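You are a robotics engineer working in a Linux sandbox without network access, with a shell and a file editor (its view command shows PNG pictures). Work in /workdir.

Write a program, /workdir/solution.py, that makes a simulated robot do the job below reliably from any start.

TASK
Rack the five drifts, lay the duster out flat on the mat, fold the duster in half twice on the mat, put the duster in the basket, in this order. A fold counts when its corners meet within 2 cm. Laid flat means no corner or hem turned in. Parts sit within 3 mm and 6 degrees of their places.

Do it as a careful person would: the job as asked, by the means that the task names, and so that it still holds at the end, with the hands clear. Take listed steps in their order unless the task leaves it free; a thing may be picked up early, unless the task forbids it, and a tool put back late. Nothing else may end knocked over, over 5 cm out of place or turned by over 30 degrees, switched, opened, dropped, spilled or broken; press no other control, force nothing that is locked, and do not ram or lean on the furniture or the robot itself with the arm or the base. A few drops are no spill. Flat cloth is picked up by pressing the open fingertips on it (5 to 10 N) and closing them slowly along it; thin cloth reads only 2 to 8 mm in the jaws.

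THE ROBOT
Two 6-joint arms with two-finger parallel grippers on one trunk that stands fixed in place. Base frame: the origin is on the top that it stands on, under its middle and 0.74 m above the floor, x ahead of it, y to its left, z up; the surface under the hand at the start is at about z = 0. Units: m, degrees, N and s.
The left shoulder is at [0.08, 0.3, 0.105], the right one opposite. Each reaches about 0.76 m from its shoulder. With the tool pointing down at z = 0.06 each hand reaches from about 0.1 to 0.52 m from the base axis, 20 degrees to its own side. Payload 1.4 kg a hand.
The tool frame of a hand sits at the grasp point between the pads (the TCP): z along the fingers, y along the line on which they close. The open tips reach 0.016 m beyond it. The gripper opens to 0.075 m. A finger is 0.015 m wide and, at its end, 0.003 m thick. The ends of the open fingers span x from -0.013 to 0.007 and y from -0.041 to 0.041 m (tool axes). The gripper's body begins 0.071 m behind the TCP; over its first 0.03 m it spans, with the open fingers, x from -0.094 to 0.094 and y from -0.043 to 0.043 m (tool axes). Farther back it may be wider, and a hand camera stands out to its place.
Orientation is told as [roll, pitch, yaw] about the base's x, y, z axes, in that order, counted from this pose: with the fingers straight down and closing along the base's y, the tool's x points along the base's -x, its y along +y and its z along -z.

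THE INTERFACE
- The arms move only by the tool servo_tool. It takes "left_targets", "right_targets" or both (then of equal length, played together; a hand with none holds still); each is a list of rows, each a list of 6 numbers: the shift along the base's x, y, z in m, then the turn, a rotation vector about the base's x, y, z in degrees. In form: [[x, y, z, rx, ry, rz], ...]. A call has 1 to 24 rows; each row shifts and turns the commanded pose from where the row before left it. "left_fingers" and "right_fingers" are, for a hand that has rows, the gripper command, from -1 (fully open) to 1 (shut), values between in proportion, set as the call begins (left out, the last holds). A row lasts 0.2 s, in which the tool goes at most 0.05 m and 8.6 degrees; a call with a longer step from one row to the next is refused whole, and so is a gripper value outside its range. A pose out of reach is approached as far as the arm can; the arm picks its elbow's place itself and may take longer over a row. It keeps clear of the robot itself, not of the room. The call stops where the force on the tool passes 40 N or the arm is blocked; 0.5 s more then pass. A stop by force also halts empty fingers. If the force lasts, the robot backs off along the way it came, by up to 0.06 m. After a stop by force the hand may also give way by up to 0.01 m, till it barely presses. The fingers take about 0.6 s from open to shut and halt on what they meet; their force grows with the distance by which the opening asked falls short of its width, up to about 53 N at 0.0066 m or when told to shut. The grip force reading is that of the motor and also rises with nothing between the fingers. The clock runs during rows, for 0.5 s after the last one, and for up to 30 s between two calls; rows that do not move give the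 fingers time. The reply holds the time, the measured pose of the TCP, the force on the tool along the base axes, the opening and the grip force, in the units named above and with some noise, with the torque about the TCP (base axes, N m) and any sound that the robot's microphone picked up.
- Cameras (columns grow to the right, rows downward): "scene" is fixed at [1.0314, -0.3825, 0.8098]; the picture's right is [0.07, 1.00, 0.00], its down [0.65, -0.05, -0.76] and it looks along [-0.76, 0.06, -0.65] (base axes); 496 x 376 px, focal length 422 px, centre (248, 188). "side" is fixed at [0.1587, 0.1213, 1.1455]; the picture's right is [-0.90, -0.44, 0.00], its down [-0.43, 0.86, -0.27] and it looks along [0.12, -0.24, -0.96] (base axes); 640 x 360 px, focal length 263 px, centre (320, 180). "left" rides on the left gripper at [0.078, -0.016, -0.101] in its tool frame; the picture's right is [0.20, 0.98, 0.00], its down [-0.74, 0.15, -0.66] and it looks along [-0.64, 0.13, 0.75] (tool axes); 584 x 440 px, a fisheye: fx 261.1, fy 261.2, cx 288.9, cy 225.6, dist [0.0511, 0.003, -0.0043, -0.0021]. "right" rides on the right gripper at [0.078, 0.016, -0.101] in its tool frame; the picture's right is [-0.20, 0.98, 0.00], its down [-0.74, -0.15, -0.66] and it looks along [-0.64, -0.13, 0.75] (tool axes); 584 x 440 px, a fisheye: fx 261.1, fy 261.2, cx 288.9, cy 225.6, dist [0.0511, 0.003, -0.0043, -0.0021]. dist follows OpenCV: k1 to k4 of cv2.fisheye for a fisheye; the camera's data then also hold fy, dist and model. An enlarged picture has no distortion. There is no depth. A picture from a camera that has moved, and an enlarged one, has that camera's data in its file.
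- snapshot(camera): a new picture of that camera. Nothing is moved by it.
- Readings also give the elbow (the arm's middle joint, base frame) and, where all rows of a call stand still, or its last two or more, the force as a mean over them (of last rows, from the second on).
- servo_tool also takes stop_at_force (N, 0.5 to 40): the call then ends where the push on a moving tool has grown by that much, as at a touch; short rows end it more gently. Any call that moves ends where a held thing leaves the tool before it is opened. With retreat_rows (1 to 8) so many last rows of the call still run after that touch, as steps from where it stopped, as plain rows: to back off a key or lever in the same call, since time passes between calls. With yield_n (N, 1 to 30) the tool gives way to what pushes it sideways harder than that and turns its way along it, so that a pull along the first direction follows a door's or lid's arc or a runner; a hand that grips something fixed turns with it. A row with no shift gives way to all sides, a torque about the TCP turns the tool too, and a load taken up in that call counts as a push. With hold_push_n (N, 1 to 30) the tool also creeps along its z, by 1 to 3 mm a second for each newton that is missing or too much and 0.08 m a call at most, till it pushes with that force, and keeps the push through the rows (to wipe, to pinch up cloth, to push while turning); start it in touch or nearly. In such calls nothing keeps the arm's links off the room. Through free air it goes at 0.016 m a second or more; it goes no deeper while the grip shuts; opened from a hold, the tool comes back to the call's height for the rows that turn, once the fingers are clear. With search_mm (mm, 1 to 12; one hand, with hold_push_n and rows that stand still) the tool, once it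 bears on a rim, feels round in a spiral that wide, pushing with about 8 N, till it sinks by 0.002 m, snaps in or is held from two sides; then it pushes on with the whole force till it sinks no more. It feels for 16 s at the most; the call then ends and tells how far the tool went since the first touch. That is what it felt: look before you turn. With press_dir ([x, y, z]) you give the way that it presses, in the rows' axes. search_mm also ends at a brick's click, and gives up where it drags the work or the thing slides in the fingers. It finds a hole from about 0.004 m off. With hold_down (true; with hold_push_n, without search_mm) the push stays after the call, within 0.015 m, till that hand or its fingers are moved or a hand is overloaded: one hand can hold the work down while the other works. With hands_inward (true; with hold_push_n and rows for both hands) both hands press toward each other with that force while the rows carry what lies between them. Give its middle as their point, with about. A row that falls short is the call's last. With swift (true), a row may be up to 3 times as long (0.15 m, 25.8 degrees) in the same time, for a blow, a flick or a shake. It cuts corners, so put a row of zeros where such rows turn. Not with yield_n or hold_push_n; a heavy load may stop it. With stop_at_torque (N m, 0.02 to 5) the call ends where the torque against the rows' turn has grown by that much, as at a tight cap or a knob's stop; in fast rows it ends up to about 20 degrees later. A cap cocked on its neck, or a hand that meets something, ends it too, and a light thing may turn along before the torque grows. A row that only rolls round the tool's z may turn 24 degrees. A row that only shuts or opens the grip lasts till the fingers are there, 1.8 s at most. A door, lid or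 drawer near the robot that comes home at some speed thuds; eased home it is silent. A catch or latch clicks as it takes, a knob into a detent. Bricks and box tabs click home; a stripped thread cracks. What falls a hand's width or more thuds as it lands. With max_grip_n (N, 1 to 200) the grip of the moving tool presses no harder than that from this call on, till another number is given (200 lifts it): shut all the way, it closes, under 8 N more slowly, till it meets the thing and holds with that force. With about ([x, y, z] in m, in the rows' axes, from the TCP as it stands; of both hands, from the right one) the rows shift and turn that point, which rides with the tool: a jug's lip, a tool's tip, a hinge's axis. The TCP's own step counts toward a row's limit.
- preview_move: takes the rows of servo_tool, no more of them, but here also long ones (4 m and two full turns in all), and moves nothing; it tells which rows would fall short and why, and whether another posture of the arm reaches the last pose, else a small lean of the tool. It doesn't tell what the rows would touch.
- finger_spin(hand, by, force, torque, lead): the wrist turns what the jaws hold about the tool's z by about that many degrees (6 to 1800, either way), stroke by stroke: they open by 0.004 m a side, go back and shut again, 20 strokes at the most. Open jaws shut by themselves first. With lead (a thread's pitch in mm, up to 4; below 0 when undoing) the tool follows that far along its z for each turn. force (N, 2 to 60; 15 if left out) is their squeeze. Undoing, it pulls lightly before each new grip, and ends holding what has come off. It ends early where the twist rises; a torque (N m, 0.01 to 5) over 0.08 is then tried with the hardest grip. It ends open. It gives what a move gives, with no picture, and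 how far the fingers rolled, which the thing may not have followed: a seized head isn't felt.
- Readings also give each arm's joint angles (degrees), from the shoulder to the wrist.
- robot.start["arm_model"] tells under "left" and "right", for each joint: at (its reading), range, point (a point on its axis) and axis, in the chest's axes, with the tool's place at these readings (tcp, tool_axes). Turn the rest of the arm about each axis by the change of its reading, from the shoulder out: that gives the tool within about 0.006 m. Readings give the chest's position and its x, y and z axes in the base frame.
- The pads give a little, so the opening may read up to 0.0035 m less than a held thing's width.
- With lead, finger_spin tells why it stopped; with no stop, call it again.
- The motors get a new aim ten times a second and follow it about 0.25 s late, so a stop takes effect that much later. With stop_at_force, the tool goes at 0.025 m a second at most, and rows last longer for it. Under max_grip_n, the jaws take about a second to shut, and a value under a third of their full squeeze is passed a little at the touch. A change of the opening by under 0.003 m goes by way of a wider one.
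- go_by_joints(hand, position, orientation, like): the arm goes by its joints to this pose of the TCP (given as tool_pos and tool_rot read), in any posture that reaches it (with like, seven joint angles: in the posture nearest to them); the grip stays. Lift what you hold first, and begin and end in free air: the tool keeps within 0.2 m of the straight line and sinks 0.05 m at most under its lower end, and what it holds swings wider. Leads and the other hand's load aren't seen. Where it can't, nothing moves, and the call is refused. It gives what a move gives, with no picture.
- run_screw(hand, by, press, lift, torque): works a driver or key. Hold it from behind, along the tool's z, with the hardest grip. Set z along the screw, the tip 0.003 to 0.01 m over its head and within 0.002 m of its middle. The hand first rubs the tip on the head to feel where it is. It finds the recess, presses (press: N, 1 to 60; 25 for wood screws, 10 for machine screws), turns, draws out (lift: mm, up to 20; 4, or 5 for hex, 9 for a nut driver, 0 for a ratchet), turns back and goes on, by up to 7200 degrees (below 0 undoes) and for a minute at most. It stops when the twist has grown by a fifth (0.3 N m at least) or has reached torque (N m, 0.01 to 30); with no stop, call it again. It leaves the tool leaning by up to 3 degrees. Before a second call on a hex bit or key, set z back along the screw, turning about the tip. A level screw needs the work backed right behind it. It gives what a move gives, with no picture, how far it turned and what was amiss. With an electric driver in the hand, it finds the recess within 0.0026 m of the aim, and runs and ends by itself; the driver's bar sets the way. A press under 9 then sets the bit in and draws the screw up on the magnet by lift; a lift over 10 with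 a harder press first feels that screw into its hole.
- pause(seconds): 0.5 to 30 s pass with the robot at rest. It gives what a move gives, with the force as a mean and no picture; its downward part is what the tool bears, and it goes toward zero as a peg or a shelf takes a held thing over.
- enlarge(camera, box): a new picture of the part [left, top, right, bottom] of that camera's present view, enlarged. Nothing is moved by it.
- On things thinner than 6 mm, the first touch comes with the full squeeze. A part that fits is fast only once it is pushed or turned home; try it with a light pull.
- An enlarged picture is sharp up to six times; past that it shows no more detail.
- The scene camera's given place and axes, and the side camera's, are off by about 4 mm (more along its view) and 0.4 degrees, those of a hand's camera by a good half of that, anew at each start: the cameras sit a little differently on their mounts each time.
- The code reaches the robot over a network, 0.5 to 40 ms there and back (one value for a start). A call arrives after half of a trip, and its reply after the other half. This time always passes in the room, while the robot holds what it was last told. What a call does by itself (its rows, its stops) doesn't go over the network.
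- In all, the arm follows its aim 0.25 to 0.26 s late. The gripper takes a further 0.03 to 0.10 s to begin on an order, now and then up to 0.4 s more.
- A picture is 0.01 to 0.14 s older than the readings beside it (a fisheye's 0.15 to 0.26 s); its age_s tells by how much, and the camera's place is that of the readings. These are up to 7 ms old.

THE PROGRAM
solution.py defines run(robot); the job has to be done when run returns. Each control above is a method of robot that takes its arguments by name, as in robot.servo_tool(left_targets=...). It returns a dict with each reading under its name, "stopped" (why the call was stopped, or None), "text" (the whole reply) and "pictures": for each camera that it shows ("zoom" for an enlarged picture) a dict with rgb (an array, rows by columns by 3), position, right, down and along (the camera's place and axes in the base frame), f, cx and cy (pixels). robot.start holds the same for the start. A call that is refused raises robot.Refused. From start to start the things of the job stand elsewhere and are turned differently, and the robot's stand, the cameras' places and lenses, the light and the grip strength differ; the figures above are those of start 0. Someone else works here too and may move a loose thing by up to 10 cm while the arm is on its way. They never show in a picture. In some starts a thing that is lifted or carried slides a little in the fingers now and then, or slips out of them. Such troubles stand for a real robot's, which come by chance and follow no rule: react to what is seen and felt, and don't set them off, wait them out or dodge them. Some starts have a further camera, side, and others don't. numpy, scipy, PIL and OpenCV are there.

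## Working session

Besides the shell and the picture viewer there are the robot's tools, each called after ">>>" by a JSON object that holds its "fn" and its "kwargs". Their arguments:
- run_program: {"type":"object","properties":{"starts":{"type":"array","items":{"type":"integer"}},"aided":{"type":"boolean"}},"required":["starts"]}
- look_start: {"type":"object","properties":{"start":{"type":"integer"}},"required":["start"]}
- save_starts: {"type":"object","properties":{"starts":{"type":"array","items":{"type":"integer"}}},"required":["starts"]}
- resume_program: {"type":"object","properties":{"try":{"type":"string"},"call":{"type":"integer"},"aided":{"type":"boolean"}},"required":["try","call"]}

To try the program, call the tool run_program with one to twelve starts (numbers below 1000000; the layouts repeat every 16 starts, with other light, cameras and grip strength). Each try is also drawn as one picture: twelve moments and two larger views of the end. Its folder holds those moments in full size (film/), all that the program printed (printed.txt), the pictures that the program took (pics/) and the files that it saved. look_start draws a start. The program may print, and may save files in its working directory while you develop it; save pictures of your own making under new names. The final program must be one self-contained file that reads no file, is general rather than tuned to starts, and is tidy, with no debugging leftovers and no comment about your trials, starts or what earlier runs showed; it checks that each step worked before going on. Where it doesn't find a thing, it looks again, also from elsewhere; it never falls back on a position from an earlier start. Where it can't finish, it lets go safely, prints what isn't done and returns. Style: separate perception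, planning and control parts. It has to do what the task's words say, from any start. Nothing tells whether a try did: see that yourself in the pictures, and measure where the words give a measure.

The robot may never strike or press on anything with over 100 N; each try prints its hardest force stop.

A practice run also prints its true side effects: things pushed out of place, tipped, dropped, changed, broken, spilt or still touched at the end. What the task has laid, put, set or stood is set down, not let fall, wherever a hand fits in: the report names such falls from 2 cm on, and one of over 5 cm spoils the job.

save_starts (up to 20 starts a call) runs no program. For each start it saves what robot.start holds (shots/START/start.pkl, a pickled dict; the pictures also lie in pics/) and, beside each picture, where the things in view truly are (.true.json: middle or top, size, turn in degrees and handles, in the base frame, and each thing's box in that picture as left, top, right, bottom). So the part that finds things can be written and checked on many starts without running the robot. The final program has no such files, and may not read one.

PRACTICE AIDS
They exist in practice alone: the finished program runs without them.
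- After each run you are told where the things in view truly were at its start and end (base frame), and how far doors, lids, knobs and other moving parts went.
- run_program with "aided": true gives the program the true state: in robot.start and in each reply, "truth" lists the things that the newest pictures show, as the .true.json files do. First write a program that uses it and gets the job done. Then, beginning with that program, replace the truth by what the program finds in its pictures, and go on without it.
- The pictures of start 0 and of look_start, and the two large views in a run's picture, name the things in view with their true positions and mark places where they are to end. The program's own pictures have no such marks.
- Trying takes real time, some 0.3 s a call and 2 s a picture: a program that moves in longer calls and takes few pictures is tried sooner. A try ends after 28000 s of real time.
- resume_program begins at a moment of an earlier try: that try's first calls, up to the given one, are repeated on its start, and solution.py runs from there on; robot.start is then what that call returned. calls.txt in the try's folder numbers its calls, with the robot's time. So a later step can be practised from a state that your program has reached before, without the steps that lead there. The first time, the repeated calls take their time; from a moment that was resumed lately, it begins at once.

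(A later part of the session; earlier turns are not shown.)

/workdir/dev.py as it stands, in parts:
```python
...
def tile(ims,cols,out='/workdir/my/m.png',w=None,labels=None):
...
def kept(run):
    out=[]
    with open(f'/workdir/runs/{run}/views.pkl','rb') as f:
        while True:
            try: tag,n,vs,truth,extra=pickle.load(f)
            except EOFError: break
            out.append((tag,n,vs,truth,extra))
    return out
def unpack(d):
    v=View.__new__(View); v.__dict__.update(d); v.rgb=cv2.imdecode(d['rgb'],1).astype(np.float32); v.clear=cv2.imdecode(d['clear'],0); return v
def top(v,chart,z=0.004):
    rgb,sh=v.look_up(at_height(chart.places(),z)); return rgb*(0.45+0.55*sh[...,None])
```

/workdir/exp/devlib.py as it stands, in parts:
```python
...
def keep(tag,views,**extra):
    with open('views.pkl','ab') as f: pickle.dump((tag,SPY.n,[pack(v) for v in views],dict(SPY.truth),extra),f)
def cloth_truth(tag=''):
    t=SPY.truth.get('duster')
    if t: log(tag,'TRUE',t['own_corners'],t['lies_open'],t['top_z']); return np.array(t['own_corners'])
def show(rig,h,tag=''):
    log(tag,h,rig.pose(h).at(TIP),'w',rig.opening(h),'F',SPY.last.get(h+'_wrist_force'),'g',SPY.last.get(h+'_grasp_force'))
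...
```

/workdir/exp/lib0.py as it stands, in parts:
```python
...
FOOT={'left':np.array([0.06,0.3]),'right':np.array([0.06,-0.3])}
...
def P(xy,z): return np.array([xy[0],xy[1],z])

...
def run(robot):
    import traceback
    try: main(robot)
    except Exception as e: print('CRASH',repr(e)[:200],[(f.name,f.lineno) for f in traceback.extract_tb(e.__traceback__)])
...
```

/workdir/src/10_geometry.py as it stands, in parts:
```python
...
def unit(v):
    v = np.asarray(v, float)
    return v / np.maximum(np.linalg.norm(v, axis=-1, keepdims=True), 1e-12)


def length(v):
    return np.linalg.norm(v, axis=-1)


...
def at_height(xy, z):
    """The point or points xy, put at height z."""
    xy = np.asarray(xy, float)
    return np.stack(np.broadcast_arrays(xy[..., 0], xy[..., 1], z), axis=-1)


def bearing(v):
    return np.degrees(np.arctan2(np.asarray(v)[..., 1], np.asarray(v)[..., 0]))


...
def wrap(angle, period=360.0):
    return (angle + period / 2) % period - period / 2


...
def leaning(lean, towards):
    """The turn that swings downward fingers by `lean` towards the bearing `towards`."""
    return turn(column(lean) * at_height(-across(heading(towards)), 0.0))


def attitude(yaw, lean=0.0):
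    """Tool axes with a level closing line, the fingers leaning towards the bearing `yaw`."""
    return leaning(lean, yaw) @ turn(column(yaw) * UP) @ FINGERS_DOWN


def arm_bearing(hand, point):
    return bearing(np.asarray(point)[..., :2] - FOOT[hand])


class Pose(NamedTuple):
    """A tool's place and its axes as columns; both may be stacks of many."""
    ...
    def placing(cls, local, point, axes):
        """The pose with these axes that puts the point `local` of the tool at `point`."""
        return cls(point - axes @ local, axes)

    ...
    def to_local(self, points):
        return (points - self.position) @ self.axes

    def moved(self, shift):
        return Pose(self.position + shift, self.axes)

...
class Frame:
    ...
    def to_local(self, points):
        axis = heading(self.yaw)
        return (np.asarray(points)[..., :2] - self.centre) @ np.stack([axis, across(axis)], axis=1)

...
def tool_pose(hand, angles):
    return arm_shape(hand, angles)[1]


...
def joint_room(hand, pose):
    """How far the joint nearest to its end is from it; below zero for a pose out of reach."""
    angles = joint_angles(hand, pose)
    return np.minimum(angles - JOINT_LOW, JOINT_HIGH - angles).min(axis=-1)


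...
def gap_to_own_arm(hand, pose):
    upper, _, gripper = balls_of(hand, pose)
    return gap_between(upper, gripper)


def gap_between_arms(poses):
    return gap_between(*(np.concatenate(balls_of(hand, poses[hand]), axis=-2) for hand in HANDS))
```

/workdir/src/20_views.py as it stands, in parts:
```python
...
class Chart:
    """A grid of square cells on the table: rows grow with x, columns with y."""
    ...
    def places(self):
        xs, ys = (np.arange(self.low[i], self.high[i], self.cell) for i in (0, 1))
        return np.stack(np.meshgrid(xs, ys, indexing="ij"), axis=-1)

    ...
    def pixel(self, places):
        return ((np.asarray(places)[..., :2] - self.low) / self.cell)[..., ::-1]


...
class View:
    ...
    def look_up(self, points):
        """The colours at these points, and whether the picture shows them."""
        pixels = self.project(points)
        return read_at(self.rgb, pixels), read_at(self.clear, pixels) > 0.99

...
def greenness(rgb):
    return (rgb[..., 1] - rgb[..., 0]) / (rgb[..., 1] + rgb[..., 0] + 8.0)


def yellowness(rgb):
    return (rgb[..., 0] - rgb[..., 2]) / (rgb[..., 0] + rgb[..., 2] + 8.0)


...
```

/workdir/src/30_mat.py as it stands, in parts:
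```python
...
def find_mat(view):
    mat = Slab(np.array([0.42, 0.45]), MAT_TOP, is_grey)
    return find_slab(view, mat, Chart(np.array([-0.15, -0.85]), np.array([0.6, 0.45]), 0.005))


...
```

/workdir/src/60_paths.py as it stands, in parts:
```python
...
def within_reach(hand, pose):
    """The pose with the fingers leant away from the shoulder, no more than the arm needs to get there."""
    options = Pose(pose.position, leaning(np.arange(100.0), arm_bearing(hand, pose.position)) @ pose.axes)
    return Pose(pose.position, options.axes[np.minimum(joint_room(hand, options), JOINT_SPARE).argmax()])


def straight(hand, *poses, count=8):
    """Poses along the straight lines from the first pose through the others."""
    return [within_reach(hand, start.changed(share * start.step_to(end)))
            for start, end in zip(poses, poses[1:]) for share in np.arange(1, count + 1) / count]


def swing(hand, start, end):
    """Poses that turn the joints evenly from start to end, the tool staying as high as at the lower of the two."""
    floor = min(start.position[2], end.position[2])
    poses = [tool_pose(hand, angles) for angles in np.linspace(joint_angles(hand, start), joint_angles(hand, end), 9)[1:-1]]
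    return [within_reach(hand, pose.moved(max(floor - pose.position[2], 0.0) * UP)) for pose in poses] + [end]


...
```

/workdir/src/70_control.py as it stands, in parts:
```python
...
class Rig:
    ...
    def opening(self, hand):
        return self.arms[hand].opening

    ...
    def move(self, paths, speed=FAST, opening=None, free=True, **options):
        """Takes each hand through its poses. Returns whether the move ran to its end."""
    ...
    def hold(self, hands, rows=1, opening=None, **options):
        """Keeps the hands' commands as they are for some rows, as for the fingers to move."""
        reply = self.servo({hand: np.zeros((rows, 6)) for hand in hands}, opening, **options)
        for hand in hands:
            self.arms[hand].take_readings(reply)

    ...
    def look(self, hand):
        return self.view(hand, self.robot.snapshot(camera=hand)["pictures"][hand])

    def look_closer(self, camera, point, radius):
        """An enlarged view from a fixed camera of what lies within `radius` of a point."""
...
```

```bash
cd /workdir; cat > exp/c1.py <<'E'
LOOK={RIGHT:[-47,-40,112,79,74,105],LEFT:[43,0,70,65,57,58]}
def is_duster(rgb): return (yellowness(rgb)>0.3)&(greenness(rgb)<0.02)
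def mat_chart(mat,cell=0.002): return Chart(mat.frame.centre-[0.24,0.27],mat.frame.centre+[0.3,0.3],cell)
def outline(views,chart):
    yes=no=0
    for v in views:
        rgb,sh=v.look_up(at_height(chart.places(),0.005)); d=is_duster(rgb); yes=yes+(d&sh); no=no+(~d&sh)
    m=ndimage.binary_fill_holes((yes>0)&(no==0)); lab,n=ndimage.label(m)
    return lab==1+np.argmax(np.bincount(lab[m])[1:])
def park(rig,hands=HANDS):
    paths={}
    for h in hands:
        p=rig.pose(h); goal=tool_pose(h,LOOK[h])
        if length(p.position-goal.position)<0.02: continue
        up=within_reach(h,p.moved(max(0.13-p.position[2],0)*UP))
        paths[h]=straight(h,p,up,count=3)+swing(h,up,goal)
    if paths: rig.move(paths,opening=JAW_SPAN)
def survey(rig):
    park(rig); mat=rig.slabs[0]
    return [rig.look_closer('scene',at_height(mat.frame.centre,0),0.24)]+[rig.look(h) for h in HANDS]
def setup(robot):
    rig=Rig(robot); park(rig)
    mat=find_mat(rig.look_closer('scene',np.array([0.22,-0.25,0]),0.33)); rig.slabs.append(mat); log('mat',mat.frame)
    return rig
def pinch_options(h,spot):
    yaw,lean=[a.ravel() for a in np.meshgrid(arm_bearing(h,spot)+np.arange(-110,111,5.),np.arange(-25,41,5.))]
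    axes=attitude(yaw,lean); low=Pose.placing(TIP,at_height(spot,0.0),axes)
    ok=(joint_room(h,low)>JOINT_SPARE)&(joint_room(h,low.moved(0.05*UP))>JOINT_SPARE-2)&(gap_to_own_arm(h,low)>BODY_SPARE)
    return yaw[ok],lean[ok]
def pinch_pose(h,spot,line):
    yaw,lean=pinch_options(h,spot)
    if not len(yaw): return None
    i=np.argmin(np.abs(wrap(yaw+90-line,180))+0.7*np.abs(lean)+0.1*np.abs(yaw-arm_bearing(h,spot)))
    return Pose.placing(TIP,at_height(spot,0.005),attitude(yaw[i],lean[i]))
def hover(rig,poses,w,z=0.06):
    high={h:within_reach(h,p.moved(max(z,0.11)*UP)) for h,p in poses.items()}
    over={h:within_reach(h,p.moved(z*UP)) for h,p in poses.items()}
    rig.move({h:swing(h,rig.pose(h),high[h])+straight(h,high[h],over[h],count=2) for h in poses},opening=w)
    return {h:rig.look(h) for h in poses}
def pinch(rig,poses,w,push=7,mg=200,pics=None):
    near={h:p.moved(0.015*UP) for h,p in poses.items()}
    rig.move({h:straight(h,rig.pose(h),near[h],count=3) for h in poses},SLOW,opening=w,free=False)
    rig.move({h:[p.moved(-0.003*UP)] for h,p in poses.items()},CREEP,free=False)
    rig.hold(poses,5,hold_push_n=push)
    for h in poses: show(rig,h,f'pressed (aim {poses[h].at(TIP)})')
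    if pics is not None:
        for h in poses: pics.append(rig.look_closer('scene',poses[h].at(TIP),0.06))
    rig.hold(poses,7,opening=0,hold_push_n=push,max_grip_n=mg)
    for h in poses: show(rig,h,'shut')
    rig.move({h:straight(h,rig.pose(h),rig.pose(h).moved(0.05*UP),count=2) for h in poses},SLOW,free=False,max_grip_n=200)
    for h in poses: show(rig,h,'lifted')
    if pics is not None:
        for h in poses: pics.append(rig.look_closer('scene',poses[h].at(TIP)+0.02*UP,0.06))
    return {h:rig.opening(h)>0.0004 for h in poses}
def tip_at(h,p,yaw,lean=0): return within_reach(h,Pose.placing(TIP,np.array(p,float),attitude(yaw,lean)))
def hang_and_lay(rig,h=RIGHT):
    my=rig.slabs[0].frame.centre[1]; p=rig.pose(h)
    mid=tip_at(h,[0.33,my+0.02,0.3],0); hang=tip_at(h,[0.31,my+0.17,0.41],10); end=tip_at(h,[0.31,my-0.19,0.012],-10,10)
    rig.move({h:swing(h,p,mid)+straight(h,mid,hang)}); show(rig,h,'hang')
    rig.move({h:straight(h,hang,end)},0.13,free=False); show(rig,h,'laid')
    rig.hold([h],2,opening=0.04)
E
cat > exp/e8.py <<'E'
def main(robot):
    rig=setup(robot); mat=rig.slabs[0]; chart=mat_chart(mat); P=chart.places()
    rng=np.random.default_rng(int(abs(rig.fixed['scene'].position[0])*1e4))
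    for it in range(7):
        views=survey(rig); keep('state',views,mat=mat.frame.__dict__); C=cloth_truth(); m=outline(views,chart)
        ex=[]
        for i,c in enumerate(C):
            disk=length(P-c[:2])<0.035; f=m[disk].mean()
            if 0.15<f<0.38 and c[2]<0.015: ex.append((i,c[:2],unit(P[disk&m].mean(0)-c[:2])))
        log('area',m.sum()*chart.cell**2,'exposed',[e[0] for e in ex])
        ex=[e for e in ex if pinch_pose(RIGHT,e[1]+0.035*e[2],0) is not None]
        if ex: i,c,u=ex[rng.integers(len(ex))]
        else:
            Q=P[m]; Q=Q[length(Q-FOOT[RIGHT])>0.2]; c=Q[length(Q-P[m].mean(0)).argmax()]; u=unit(P[(length(P-c)<0.035)&m].mean(0)-c); i=-1
        d=rng.choice([0.02,0.03,0.045]); w=rng.choice([0.04,0.055,0.075]); phi=rng.choice([0,0,45,-45,90]); mg=float(rng.choice([200,40]))
        pose=pinch_pose(RIGHT,c+d*u,bearing(u)+phi) or pinch_pose(RIGHT,c+0.035*u,0)
        hv=hover(rig,{RIGHT:pose},w,0.08 if it==0 else 0.05); pics=[hv[RIGHT]]
        ok=pinch(rig,{RIGHT:pose},w,mg=mg,pics=pics)[RIGHT]
        info=dict(i=i,d=float(d),w=float(w),phi=round(float(wrap(bearing(pose.axes[:,1])-bearing(u),180))),lean=round(np.degrees(np.arccos(-pose.axes[2,2]))),mg=mg,got=rig.opening(RIGHT))
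        log('PINCH',info); keep('pinch',pics,**info)
        if ok: hang_and_lay(rig)
    keep('state',survey(rig),mat=mat.frame.__dict__)
E
./mk c1 e8
```

```text
(no output)
```

>>> {"fn": "run_program", "kwargs": {"starts": [1], "aided": true}}

```text
start 1: the program ran to its end; ended at 224 s after 117 calls; force stops 0; side effects: none; picture: runs/011_start1/film.png
truly, at the start (base frame, m): red bearing drift middle [0.152, -0.767, 0.025], turned -18.0 degrees; purple bearing drift middle [0.293, -0.684, 0.025], turned -36.0 degrees; blue bearing drift middle [0.386, -0.652, 0.025], turned -118.0 degrees; green bearing drift middle [0.416, -0.795, 0.025], turned 64.0 degrees; orange bearing drift middle [0.275, -0.807, 0.025], turned 154.0 degrees; duster middle [0.312, -0.309, 0.023], its own corners [[0.254, -0.363, 0.004], [0.213, -0.281, 0.007], [0.404, -0.32, 0.004], [0.34, -0.403, 0.004]], 23% lying open; mat top [0.22, -0.3, 0.003], turned 90.0 degrees; cloth basket top [0.254, 0.107, 0.004], turned 85.0 degrees; basket middle [0.254, 0.107, 0.02], turned 85.0 degrees
truly, at the end (base frame, m): red bearing drift middle [0.152, -0.767, 0.025], turned -18.0 degrees; purple bearing drift middle [0.293, -0.684, 0.025], turned -36.0 degrees; blue bearing drift middle [0.386, -0.652, 0.025], turned -118.0 degrees; green bearing drift middle [0.416, -0.795, 0.025], turned 64.0 degrees; orange bearing drift middle [0.275, -0.807, 0.025], turned 154.0 degrees; duster middle [0.317, -0.356, 0.017], its own corners [[0.324, -0.454, 0.009], [0.325, -0.288, 0.014], [0.272, -0.169, 0.01], [0.316, -0.351, 0.028]], 39% lying open; mat top [0.22, -0.3, 0.003], turned 90.0 degrees; cloth basket top [0.254, 0.107, 0.004], turned 85.0 degrees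; basket middle [0.254, 0.107, 0.02], turned 85.0 degrees
real 315 cpu 5
```

```bash
cd /workdir; cut -c1-190 runs/011_start1/log.txt | head -70
```

```text
[5s #2] mat Frame(centre=array([ 0.22 , -0.297]), yaw=np.float64(0.38537105978054353))
[5s #5]  TRUE [[0.254, -0.363, 0.004], [0.213, -0.281, 0.007], [0.404, -0.32, 0.004], [0.34, -0.403, 0.004]] 0.23 0.069
[5s #5] area 0.019219999999999998 exposed [1, 3]
[15s #10] pressed (aim [ 0.256 -0.295  0.005]) right [ 0.253 -0.295  0.006] w 0.0549 F [0.7, -0.6, 8.9] g 0.2
[18s #12] shut right [ 0.256 -0.294  0.006] w 0.0039 F [0.8, -0.8, 10.2] g 52.8
[19s #13] lifted right [ 0.259 -0.294  0.054] w 0.0036 F [0.1, -0.2, -2.1] g 53.7
[19s #14] PINCH {'i': 1, 'd': 0.045, 'w': 0.055, 'phi': 89, 'lean': 5, 'mg': 200.0, 'got': 0.0036}
[23s #15] hang right [ 0.322 -0.123  0.417] w 0.0036 F [-0.5, -1.4, -3.1] g 53.1
[28s #16] laid right [ 0.31  -0.482  0.016] w 0.0036 F [-1.9, 2.2, -0.6] g 53.2
[35s #21]  TRUE [[0.333, -0.529, 0.004], [0.265, -0.477, 0.013], [0.301, -0.304, 0.005], [0.346, -0.436, 0.004]] 0.26 0.061
[35s #21] area 0.021335999999999997 exposed [0, 1]
[44s #26] pressed (aim [ 0.285 -0.476  0.005]) right [ 0.285 -0.476  0.004] w 0.075 F [0.3, -0.9, 8.2] g 0.0
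[51s #28] shut right [ 0.288 -0.476  0.003] w 0.0033 F [-0.2, -0.2, 8.6] g 12.2
[52s #29] lifted right [ 0.285 -0.474  0.045] w 0.0033 F [-0.3, -0.1, -2.6] g 12.5
[52s #30] PINCH {'i': 1, 'd': 0.02, 'w': 0.075, 'phi': 43, 'lean': 0, 'mg': 200.0, 'got': 0.0033}
[56s #31] hang right [ 0.322 -0.122  0.422] w 0.003 F [-0.8, -1.5, -3.9] g 12.6
[61s #32] laid right [ 0.311 -0.488  0.016] w 0.003 F [-2.7, 2.3, 0.3] g 12.4
[68s #37]  TRUE [[0.314, -0.325, 0.01], [0.311, -0.515, 0.004], [0.309, -0.288, 0.028], [0.347, -0.204, 0.004]] 0.37 0.052
[68s #37] area 0.029755999999999998 exposed []
[77s #42] pressed (aim [ 0.326 -0.213  0.005]) right [ 0.324 -0.213  0.006] w 0.0399 F [0.0, -1.4, 8.1] g 0.1
[84s #44] shut right [ 0.327 -0.21   0.006] w 0.0024 F [-0.2, -1.1, 7.9] g 7.4
[85s #45] lifted right [ 0.322 -0.211  0.049] w 0.0018 F [0.7, -0.4, -1.8] g 5.6
[85s #46] PINCH {'i': -1, 'd': 0.045, 'w': 0.04, 'phi': -43, 'lean': 0, 'mg': 200.0, 'got': 0.0018}
[89s #47]   STOPPED: stopped in row 16 (right hand): the held thing left the tool; the commanded pose is now the measured one
[89s #47] hang right [ 0.324 -0.123  0.421] w 0.0009 F [0.3, 0.6, 1.2] g 0.1
[94s #48] laid right [ 0.309 -0.489  0.011] w 0.0009 F [-2.4, 2.5, 0.1] g 0.1
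[101s #53]  TRUE [[0.367, -0.161, 0.016], [0.377, -0.169, 0.004], [0.286, -0.145, 0.008], [0.316, -0.015, 0.008]] 0.25 0.059
[101s #53] area 0.021828 exposed [1]
[110s #58] pressed (aim [ 0.349 -0.134  0.005]) right [ 0.349 -0.133  0.007] w 0.0399 F [0.2, -0.5, 7.6] g 0.4
[113s #60] shut right [ 0.354 -0.13   0.008] w 0.003 F [0.9, -0.8, 7.8] g 41.8
[114s #61] lifted right [ 0.345 -0.136  0.048] w 0.0027 F [0.5, -0.1, -2.0] g 40.8
[114s #62] PINCH {'i': 1, 'd': 0.045, 'w': 0.04, 'phi': -89, 'lean': 0, 'mg': 40.0, 'got': 0.0027}
[118s #63] hang right [ 0.322 -0.122  0.423] w 0.003 F [-1.3, -0.8, -2.7] g 41.4
[124s #64] laid right [ 0.311 -0.481  0.021] w 0.003 F [-1.9, 3.2, 1.9] g 41.5
[130s #69]  TRUE [[0.258, -0.312, 0.004], [0.356, -0.375, 0.009], [0.316, -0.308, 0.009], [0.287, -0.383, 0.004]] 0.19 0.067
[130s #69] area 0.016475999999999998 exposed [0, 2]
[138s #74] pressed (aim [ 0.309 -0.352  0.005]) right [ 0.304 -0.351  0.006] w 0.0549 F [-0.4, -1.6, 10.1] g 0.9
[144s #76] shut right [ 0.307 -0.349  0.006] w 0.003 F [-0.2, -1.2, 8.1] g 16.0
[146s #77] lifted right [ 0.305 -0.35   0.052] w 0.0027 F [-0.2, 0.4, -2.5] g 14.3
[146s #78] PINCH {'i': 2, 'd': 0.045, 'w': 0.055, 'phi': -88, 'lean': 0, 'mg': 200.0, 'got': 0.0027}
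[151s #79] hang right [ 0.322 -0.123  0.419] w 0.0027 F [-1.1, -0.6, -3.5] g 14.4
[156s #80] laid right [ 0.313 -0.485  0.018] w 0.0027 F [-1.3, 2.0, 0.7] g 13.6
[162s #85]  TRUE [[0.279, -0.446, 0.004], [0.345, -0.388, 0.024], [0.37, -0.227, 0.004], [0.317, -0.327, 0.004]] 0.27 0.058
[162s #85] area 0.021748 exposed [0, 2, 3]
[170s #90] pressed (aim [ 0.297 -0.456  0.005]) right [ 0.294 -0.453  0.006] w 0.0546 F [-1.1, -1.0, 9.3] g 0.0
[172s #92] shut right [ 0.302 -0.46   0.006] w 0.0009 F [-0.5, -1.5, 8.3] g 53.2
[174s #93] lifted right [ 0.294 -0.453  0.051] w 0.0006 F [-0.2, -0.5, -2.1] g 51.3
[174s #94] PINCH {'i': 0, 'd': 0.02, 'w': 0.055, 'phi': 0, 'lean': 0, 'mg': 200.0, 'got': 0.0006}
[179s #95] hang right [ 0.317 -0.116  0.425] w 0.0006 F [-0.7, -1.3, -3.8] g 50.6
[184s #96] laid right [ 0.313 -0.483  0.018] w 0.0006 F [-2.0, 3.5, 1.3] g 51.2
[191s #101]  TRUE [[0.33, -0.45, 0.027], [0.33, -0.294, 0.004], [0.318, -0.127, 0.02], [0.327, -0.297, 0.028]] 0.35 0.037
[191s #101] area 0.030771999999999997 exposed []
[200s #106] pressed (aim [ 0.305 -0.455  0.005]) right [ 0.301 -0.453  0.006] w 0.0546 F [-0.3, -0.4, 10.7] g 0.1
[202s #108] shut right [ 0.304 -0.448  0.005] w 0.0033 F [-0.7, 1.2, 8.7] g 52.8
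[203s #109] lifted right [ 0.301 -0.447  0.045] w 0.0033 F [0.4, 0.5, -2.5] g 52.8
[203s #110] PINCH {'i': -1, 'd': 0.02, 'w': 0.055, 'phi': -47, 'lean': 0, 'mg': 200.0, 'got': 0.0033}
[207s #111] hang right [ 0.322 -0.127  0.421] w 0.0033 F [-0.2, -1.3, -4.3] g 52.8
[212s #112] laid right [ 0.312 -0.487  0.017] w 0.0033 F [-1.9, 3.9, 1.6] g 53.1
```

```bash
cd /workdir; cat >> dev.py <<'E'
def states(run,which=(0,),w=230,tag_='state',cell=0.0015):
    ims=[];lab=[]
    for tag,n,vs,truth,ex in kept(run):
        if tag!=tag_: continue
        c=ex['mat']['centre']; ch=Chart(c-[0.17,0.27],c+[0.28,0.3],cell)
        for k in which:
            im=np.ascontiguousarray(top(unpack(vs[k]),ch))
            for i,p in enumerate(truth.get('duster',{}).get('own_corners',[])): cv2.putText(im,str(i),tuple((ch.pixel(p)+[-6,6]).astype(int).tolist()),0,0.6,(0,160,255),2)
            ims.append(im); lab.append(f'{run[9:]} #{n} {truth.get("duster",{}).get("lies_open","")}')
    return ims,lab
E
python3 - <<'E'
from dev import *
ims,lab=states('011_start1')
for tag,n,vs,truth,ex in kept('011_start1'):
    if tag=='pinch':
        for v in vs[1:]: ims.append(unpack(v).rgb); lab.append(f"#{n} d{ex['d']} w{ex['w']} phi{ex['phi']} {ex['got']}")
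tile(ims,4,w=330,labels=lab)
E
```

```text
(no output)
```

View /workdir/my/m.png

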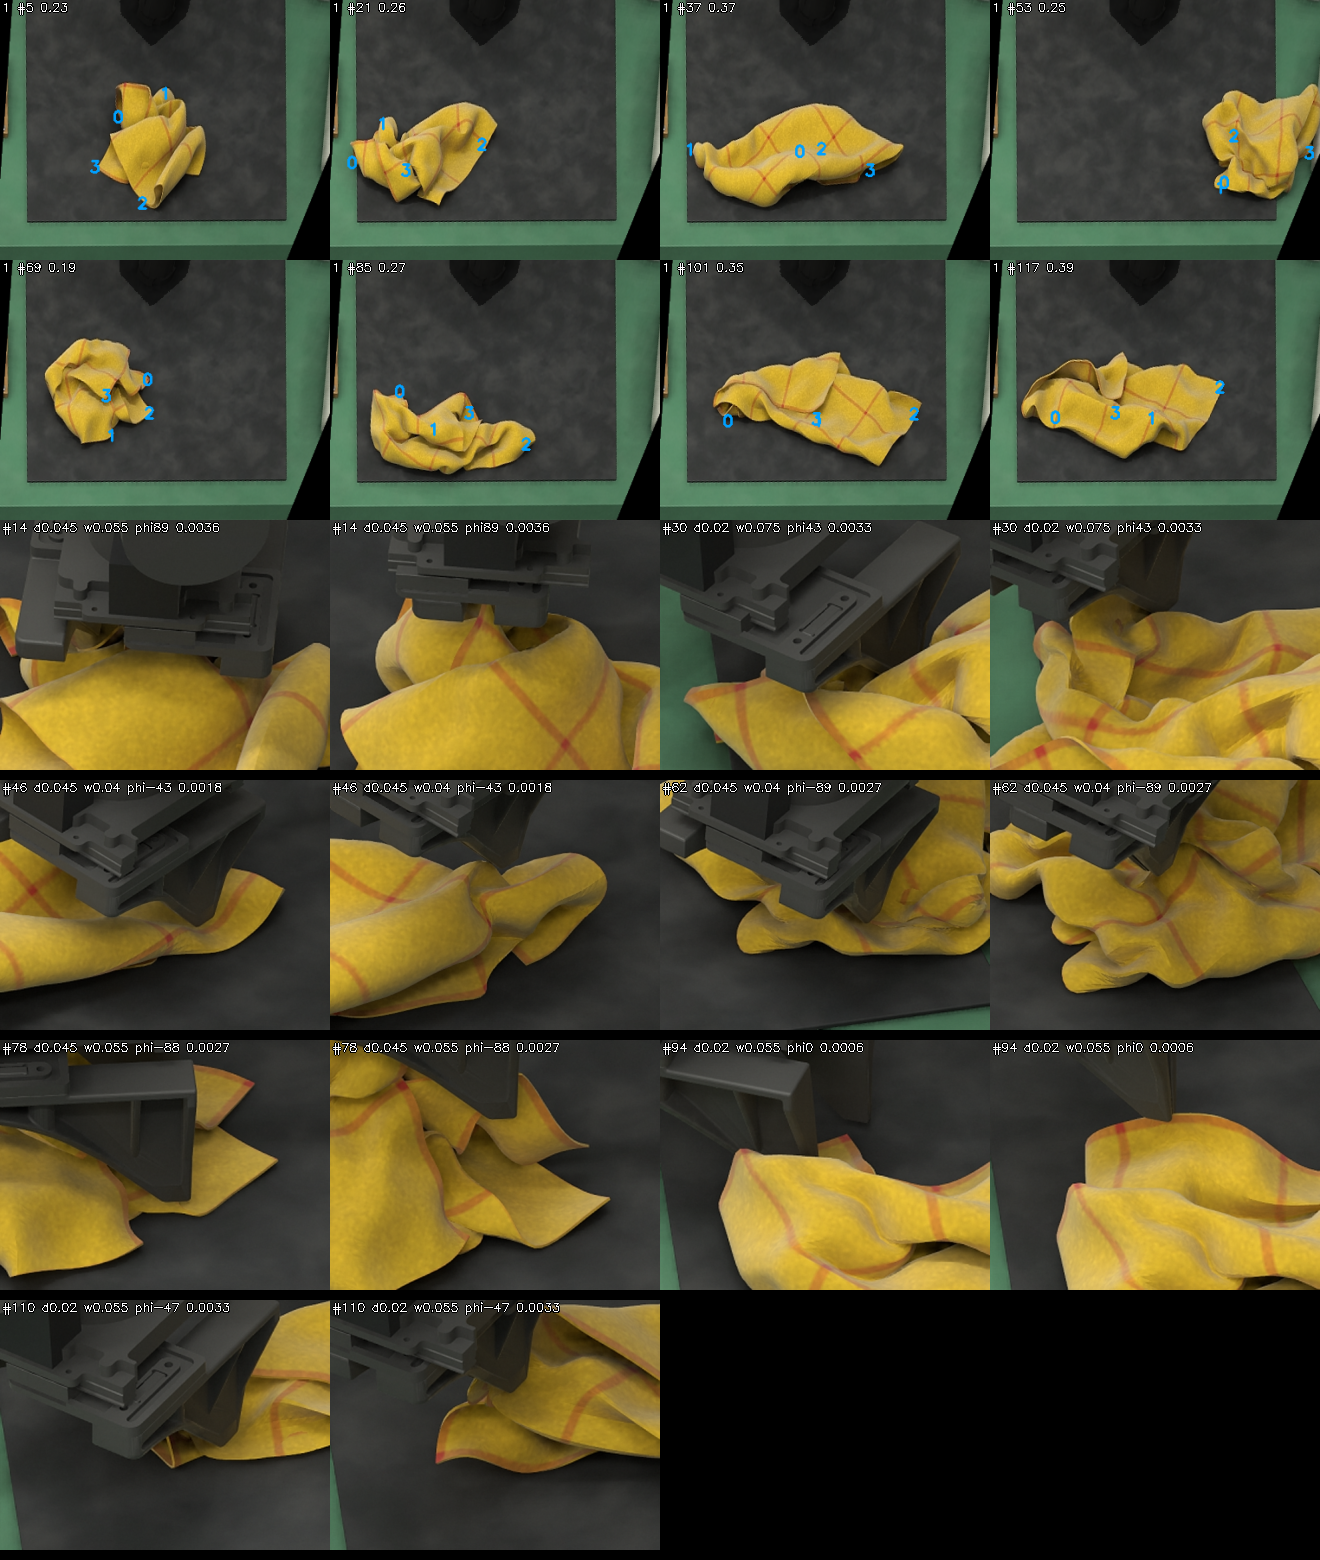

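```bash
cd /workdir
python3 - <<'E'
from dev import *
ims,lab=states('011_start1',(0,1,2))
sel=[3,4,5,15,16,17,18,19,20]
K=kept('011_start1')
tile([ims[i] for i in sel]+[unpack(K[-1][2][i]).rgb for i in (0,1,2)],3,w=400)
E
```

```text
(no output)
```

View /workdir/my/m.png

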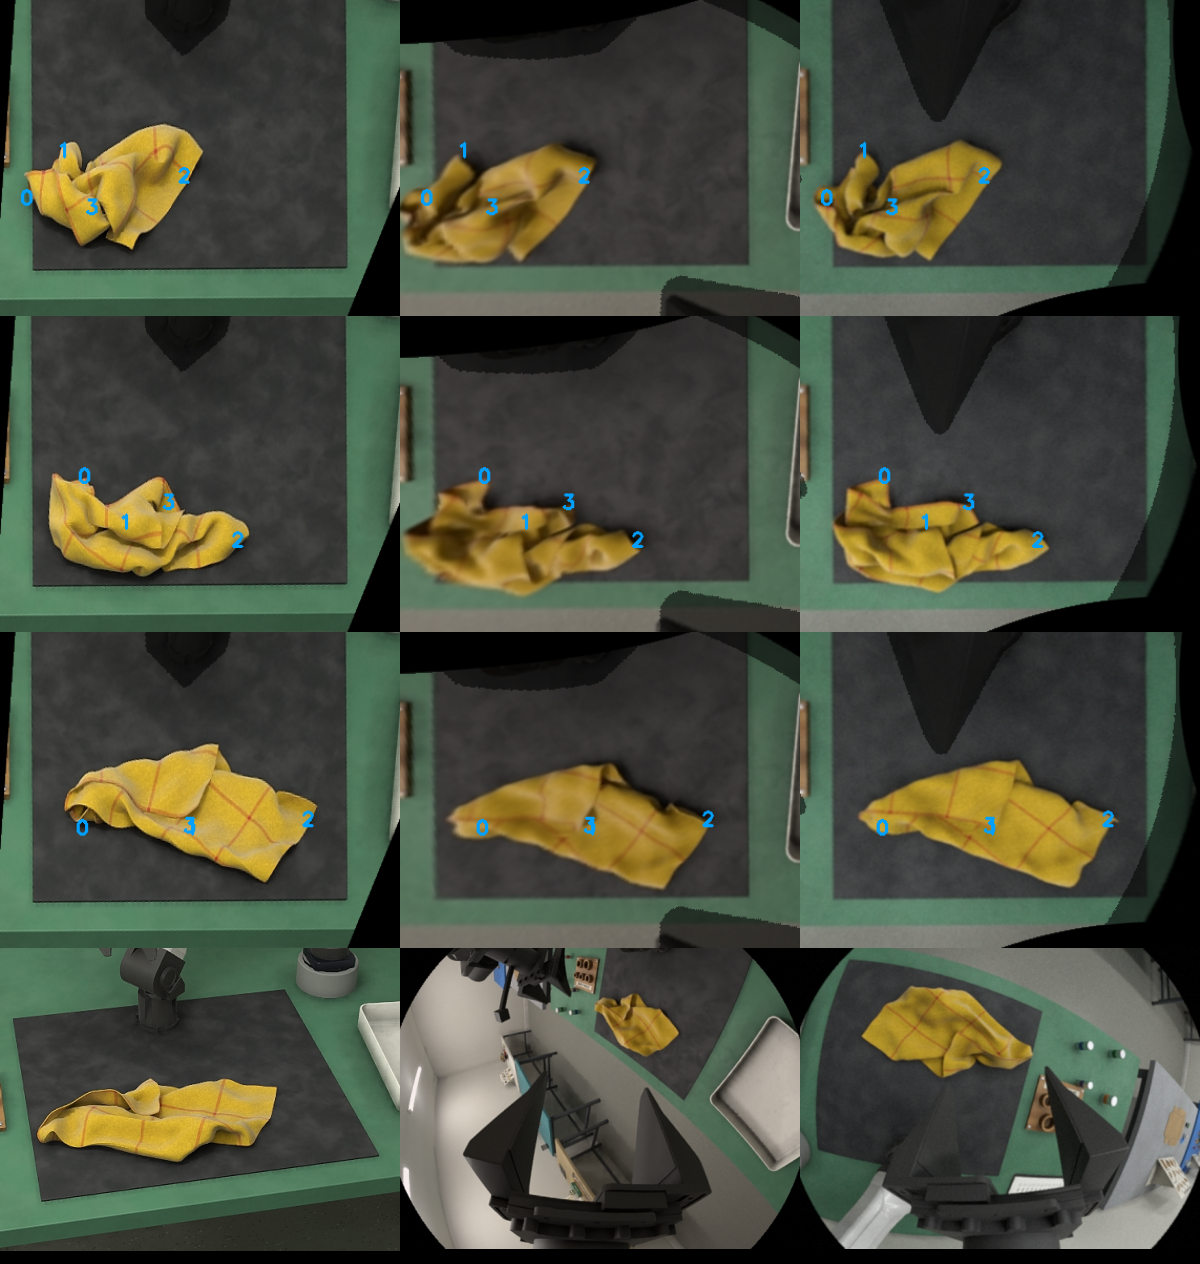

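```bash
cd /workdir; python3 - <<'E'
s=open('exp/c1.py').read()
s=s.replace("""    for h in poses: show(rig,h,'shut')
""","""    for h in poses: show(rig,h,'shut')
    if any(SPY.last[h+'_grasp_force']<30 for h in poses):
        rig.hold(poses,2,opening=0,max_grip_n=200)
        for h in poses: show(rig,h,'shut again')
""")
s=s[:s.index('def hang_and_lay')]+'''def yaw_of(pose): return bearing(pose.axes[:,1])-90
def hang_and_lay(rig,yaw_end,release=True,h=RIGHT):
    my=rig.slabs[0].frame.centre[1]; p=rig.pose(h); yaw_end=np.clip(wrap(yaw_end+35),-100,100)-35; yh=np.clip(yaw_end,-75,120)
    mid=tip_at(h,[0.33,my+0.02,0.3],(yh+yaw_of(p))/2 if abs(yaw_of(p))<120 else yh); hang=tip_at(h,[0.31,my+0.17,0.41],yh); end=tip_at(h,[0.31,my-0.19,0.012],yaw_end,0)
    if not rig.move({h:swing(h,p,mid)+swing(h,mid,hang)}): return False
    if not rig.move({h:straight(h,hang,end)},0.13,free=False): return False
    show(rig,h,'laid')
    if release: rig.hold([h],2,opening=0.04)
    return True
def both_at(x,yc,z,span,yaws,lean=0):
    return {h:within_reach(h,Pose.placing(TIP,np.array([x,yc-MIRROR[h]*span/2,z]),leaning(lean,0)@attitude(yaws[h]))) for h in HANDS}
def both_to(rig,g,speed=SLOW,how=straight): return rig.move({h:how(h,rig.pose(h),g[h]) for h in HANDS},speed,free=False)
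def span_now(rig): return length(rig.pose(LEFT).at(TIP)-rig.pose(RIGHT).at(TIP))
'''
open('exp/c1.py','w').write(s)
E
cat > exp/e9.py <<'E'
def main(robot):
    rig=setup(robot); mat=rig.slabs[0]; chart=mat_chart(mat); P=chart.places(); my=mat.frame.centre[1]
    rng=np.random.default_rng(int(abs(rig.fixed['scene'].position[0])*1e4))
    def state(views=None):
        views=views or survey(rig); keep('state',views,mat=mat.frame.__dict__); return cloth_truth(),outline(views,chart)
    def inward(c,m,r=0.04):
        d=(length(P-c[:2])<r)&m
        return unit((P[d] if d.any() else P[m]).mean(0)-c[:2])
    def cover(c,m): return m[length(P-c[:2])<0.035].mean()
    def try_pinch(todo,m,modes,tag):
        d,w,phi=modes[rng.integers(len(modes))]; poses={}; U={}
        for h,(i,c) in todo.items():
            U[h]=inward(c,m); poses[h]=pinch_pose(h,c[:2]+d*U[h],0 if phi is None else bearing(U[h])+phi)
            if poses[h] is None: log('unreachable',h,c); return None
        if len(poses)==2 and gap_between_arms(poses)<0.01: log('too close'); return None
        hover(rig,poses,w,0.05); pics=[]
        ok=pinch(rig,poses,w,pics=pics); C=np.array(SPY.truth['duster']['own_corners'])
        for h,(i,c) in todo.items():
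            info=dict(tag_=tag,h=h,z=float(c[2]),cover=round(float(cover(c,m)),2),d=d,w=w,phi=round(float(wrap(bearing(poses[h].axes[:,1])-bearing(U[h]),180))),lean=round(np.degrees(np.arccos(-poses[h].axes[2,2]))),got=rig.opening(h),corner=rig.pose(h).to_local(C[i]).round(3).tolist())
            log('PINCH',info)
        keep('pinch',pics,**info)
        if all(ok.values()): return {h:wrap(yaw_of(poses[h])-bearing(U[h])) for h in todo}
        if any(ok.values()): rig.move({h:[poses[h].moved(0.01*UP)] for h in todo},SLOW,free=False)
        rig.hold(todo,2,opening=0.04)
    MODES=[(0.02,0.04,90),(0.03,0.04,90),(0.02,0.06,90),(0.01,0.05,0),(0.022,0.035,0),(0.015,0.045,45)]
    laid=False
    for it in range(7):
        C,m=state()
        if laid: i=C[:,1].argmax()
        else: i=np.argmin([cover(c,m)+(pinch_pose(RIGHT,c[:2],0) is None) for c in C])
        rel=try_pinch({RIGHT:(i,C[i])},m,MODES,'trail' if laid else 'first')
        if rel:
            last=it>=2 and laid and rig.opening(RIGHT)<0.0025
            laid=hang_and_lay(rig,90+rel[RIGHT],release=not last)
            if last and laid: break
    else: return
    for k in range(3):
        park(rig,[LEFT]); C,m=state([rig.look_closer('scene',at_height(mat.frame.centre,0),0.24),rig.look(LEFT)]); j=(i+2)%4
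        if try_pinch({LEFT:(j,C[j])},m,MODES[:3],'diag'): break
    else: return
    yaws={h:yaw_of(rig.pose(h)) for h in HANDS}; span=span_now(rig); log('span',span)
    both_to(rig,both_at(0.42,my,0.24,span-0.02,yaws)); pics=[]
    for s in span+np.array([0,0.015,0.03,0.045]):
        both_to(rig,both_at(0.42,my,0.24,s,yaws),CREEP); pics.append(rig.look_closer('scene',np.array([0.42,my,0.15]),0.2))
        log('SPREAD',round(s,3),round(span_now(rig),3),[(SPY.last[h+'_wrist_force'],rig.opening(h)) for h in HANDS])
    keep('hang',pics); cloth_truth('diag hang')
    both_to(rig,both_at(0.42,my,0.23,span+0.01,yaws)); both_to(rig,both_at(0.21,my,0.012,span+0.01,yaws)); rig.hold(HANDS,2,opening=0.04)
    for rnd in range(4):
        C,m=state()
        pairs=[(a,b) for a in range(4) for b in range(4) if (a+b)%2 and C[a,1]>C[b,1] and pinch_pose(LEFT,C[a,:2],0) is not None and pinch_pose(RIGHT,C[b,:2],0) is not None]
        if not pairs: log('no pair'); return
        a,b=min(pairs,key=lambda p:sum(max(cover(C[k],m),0.3)-0.3*C[k,0] for k in p))
        rel=try_pinch({LEFT:(a,C[a]),RIGHT:(b,C[b])},m,MODES[:2]+MODES[3:4],'pair')
        if not rel: continue
        yaws={LEFT:np.clip(wrap(-135+rel[LEFT]+55),-90,90)-55,RIGHT:np.clip(wrap(135+rel[RIGHT]+30),-80,80)-30}; log('yaws',yaws)
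        yc=-0.29 if my<-0.25 else -0.28
        both_to(rig,both_at(0.44,yc,0.3,0.235,yaws),0.15,swing); keep('hang',[rig.look_closer('scene',np.array([0.44,yc,0.17]),0.2)]); cloth_truth('pair hang')
        both_to(rig,both_at(0.17,yc,0.015,0.235,yaws)); rig.hold(HANDS,2,opening=0.04)
    state()
E
./mk c1 e9
```

```text
(no output)
```

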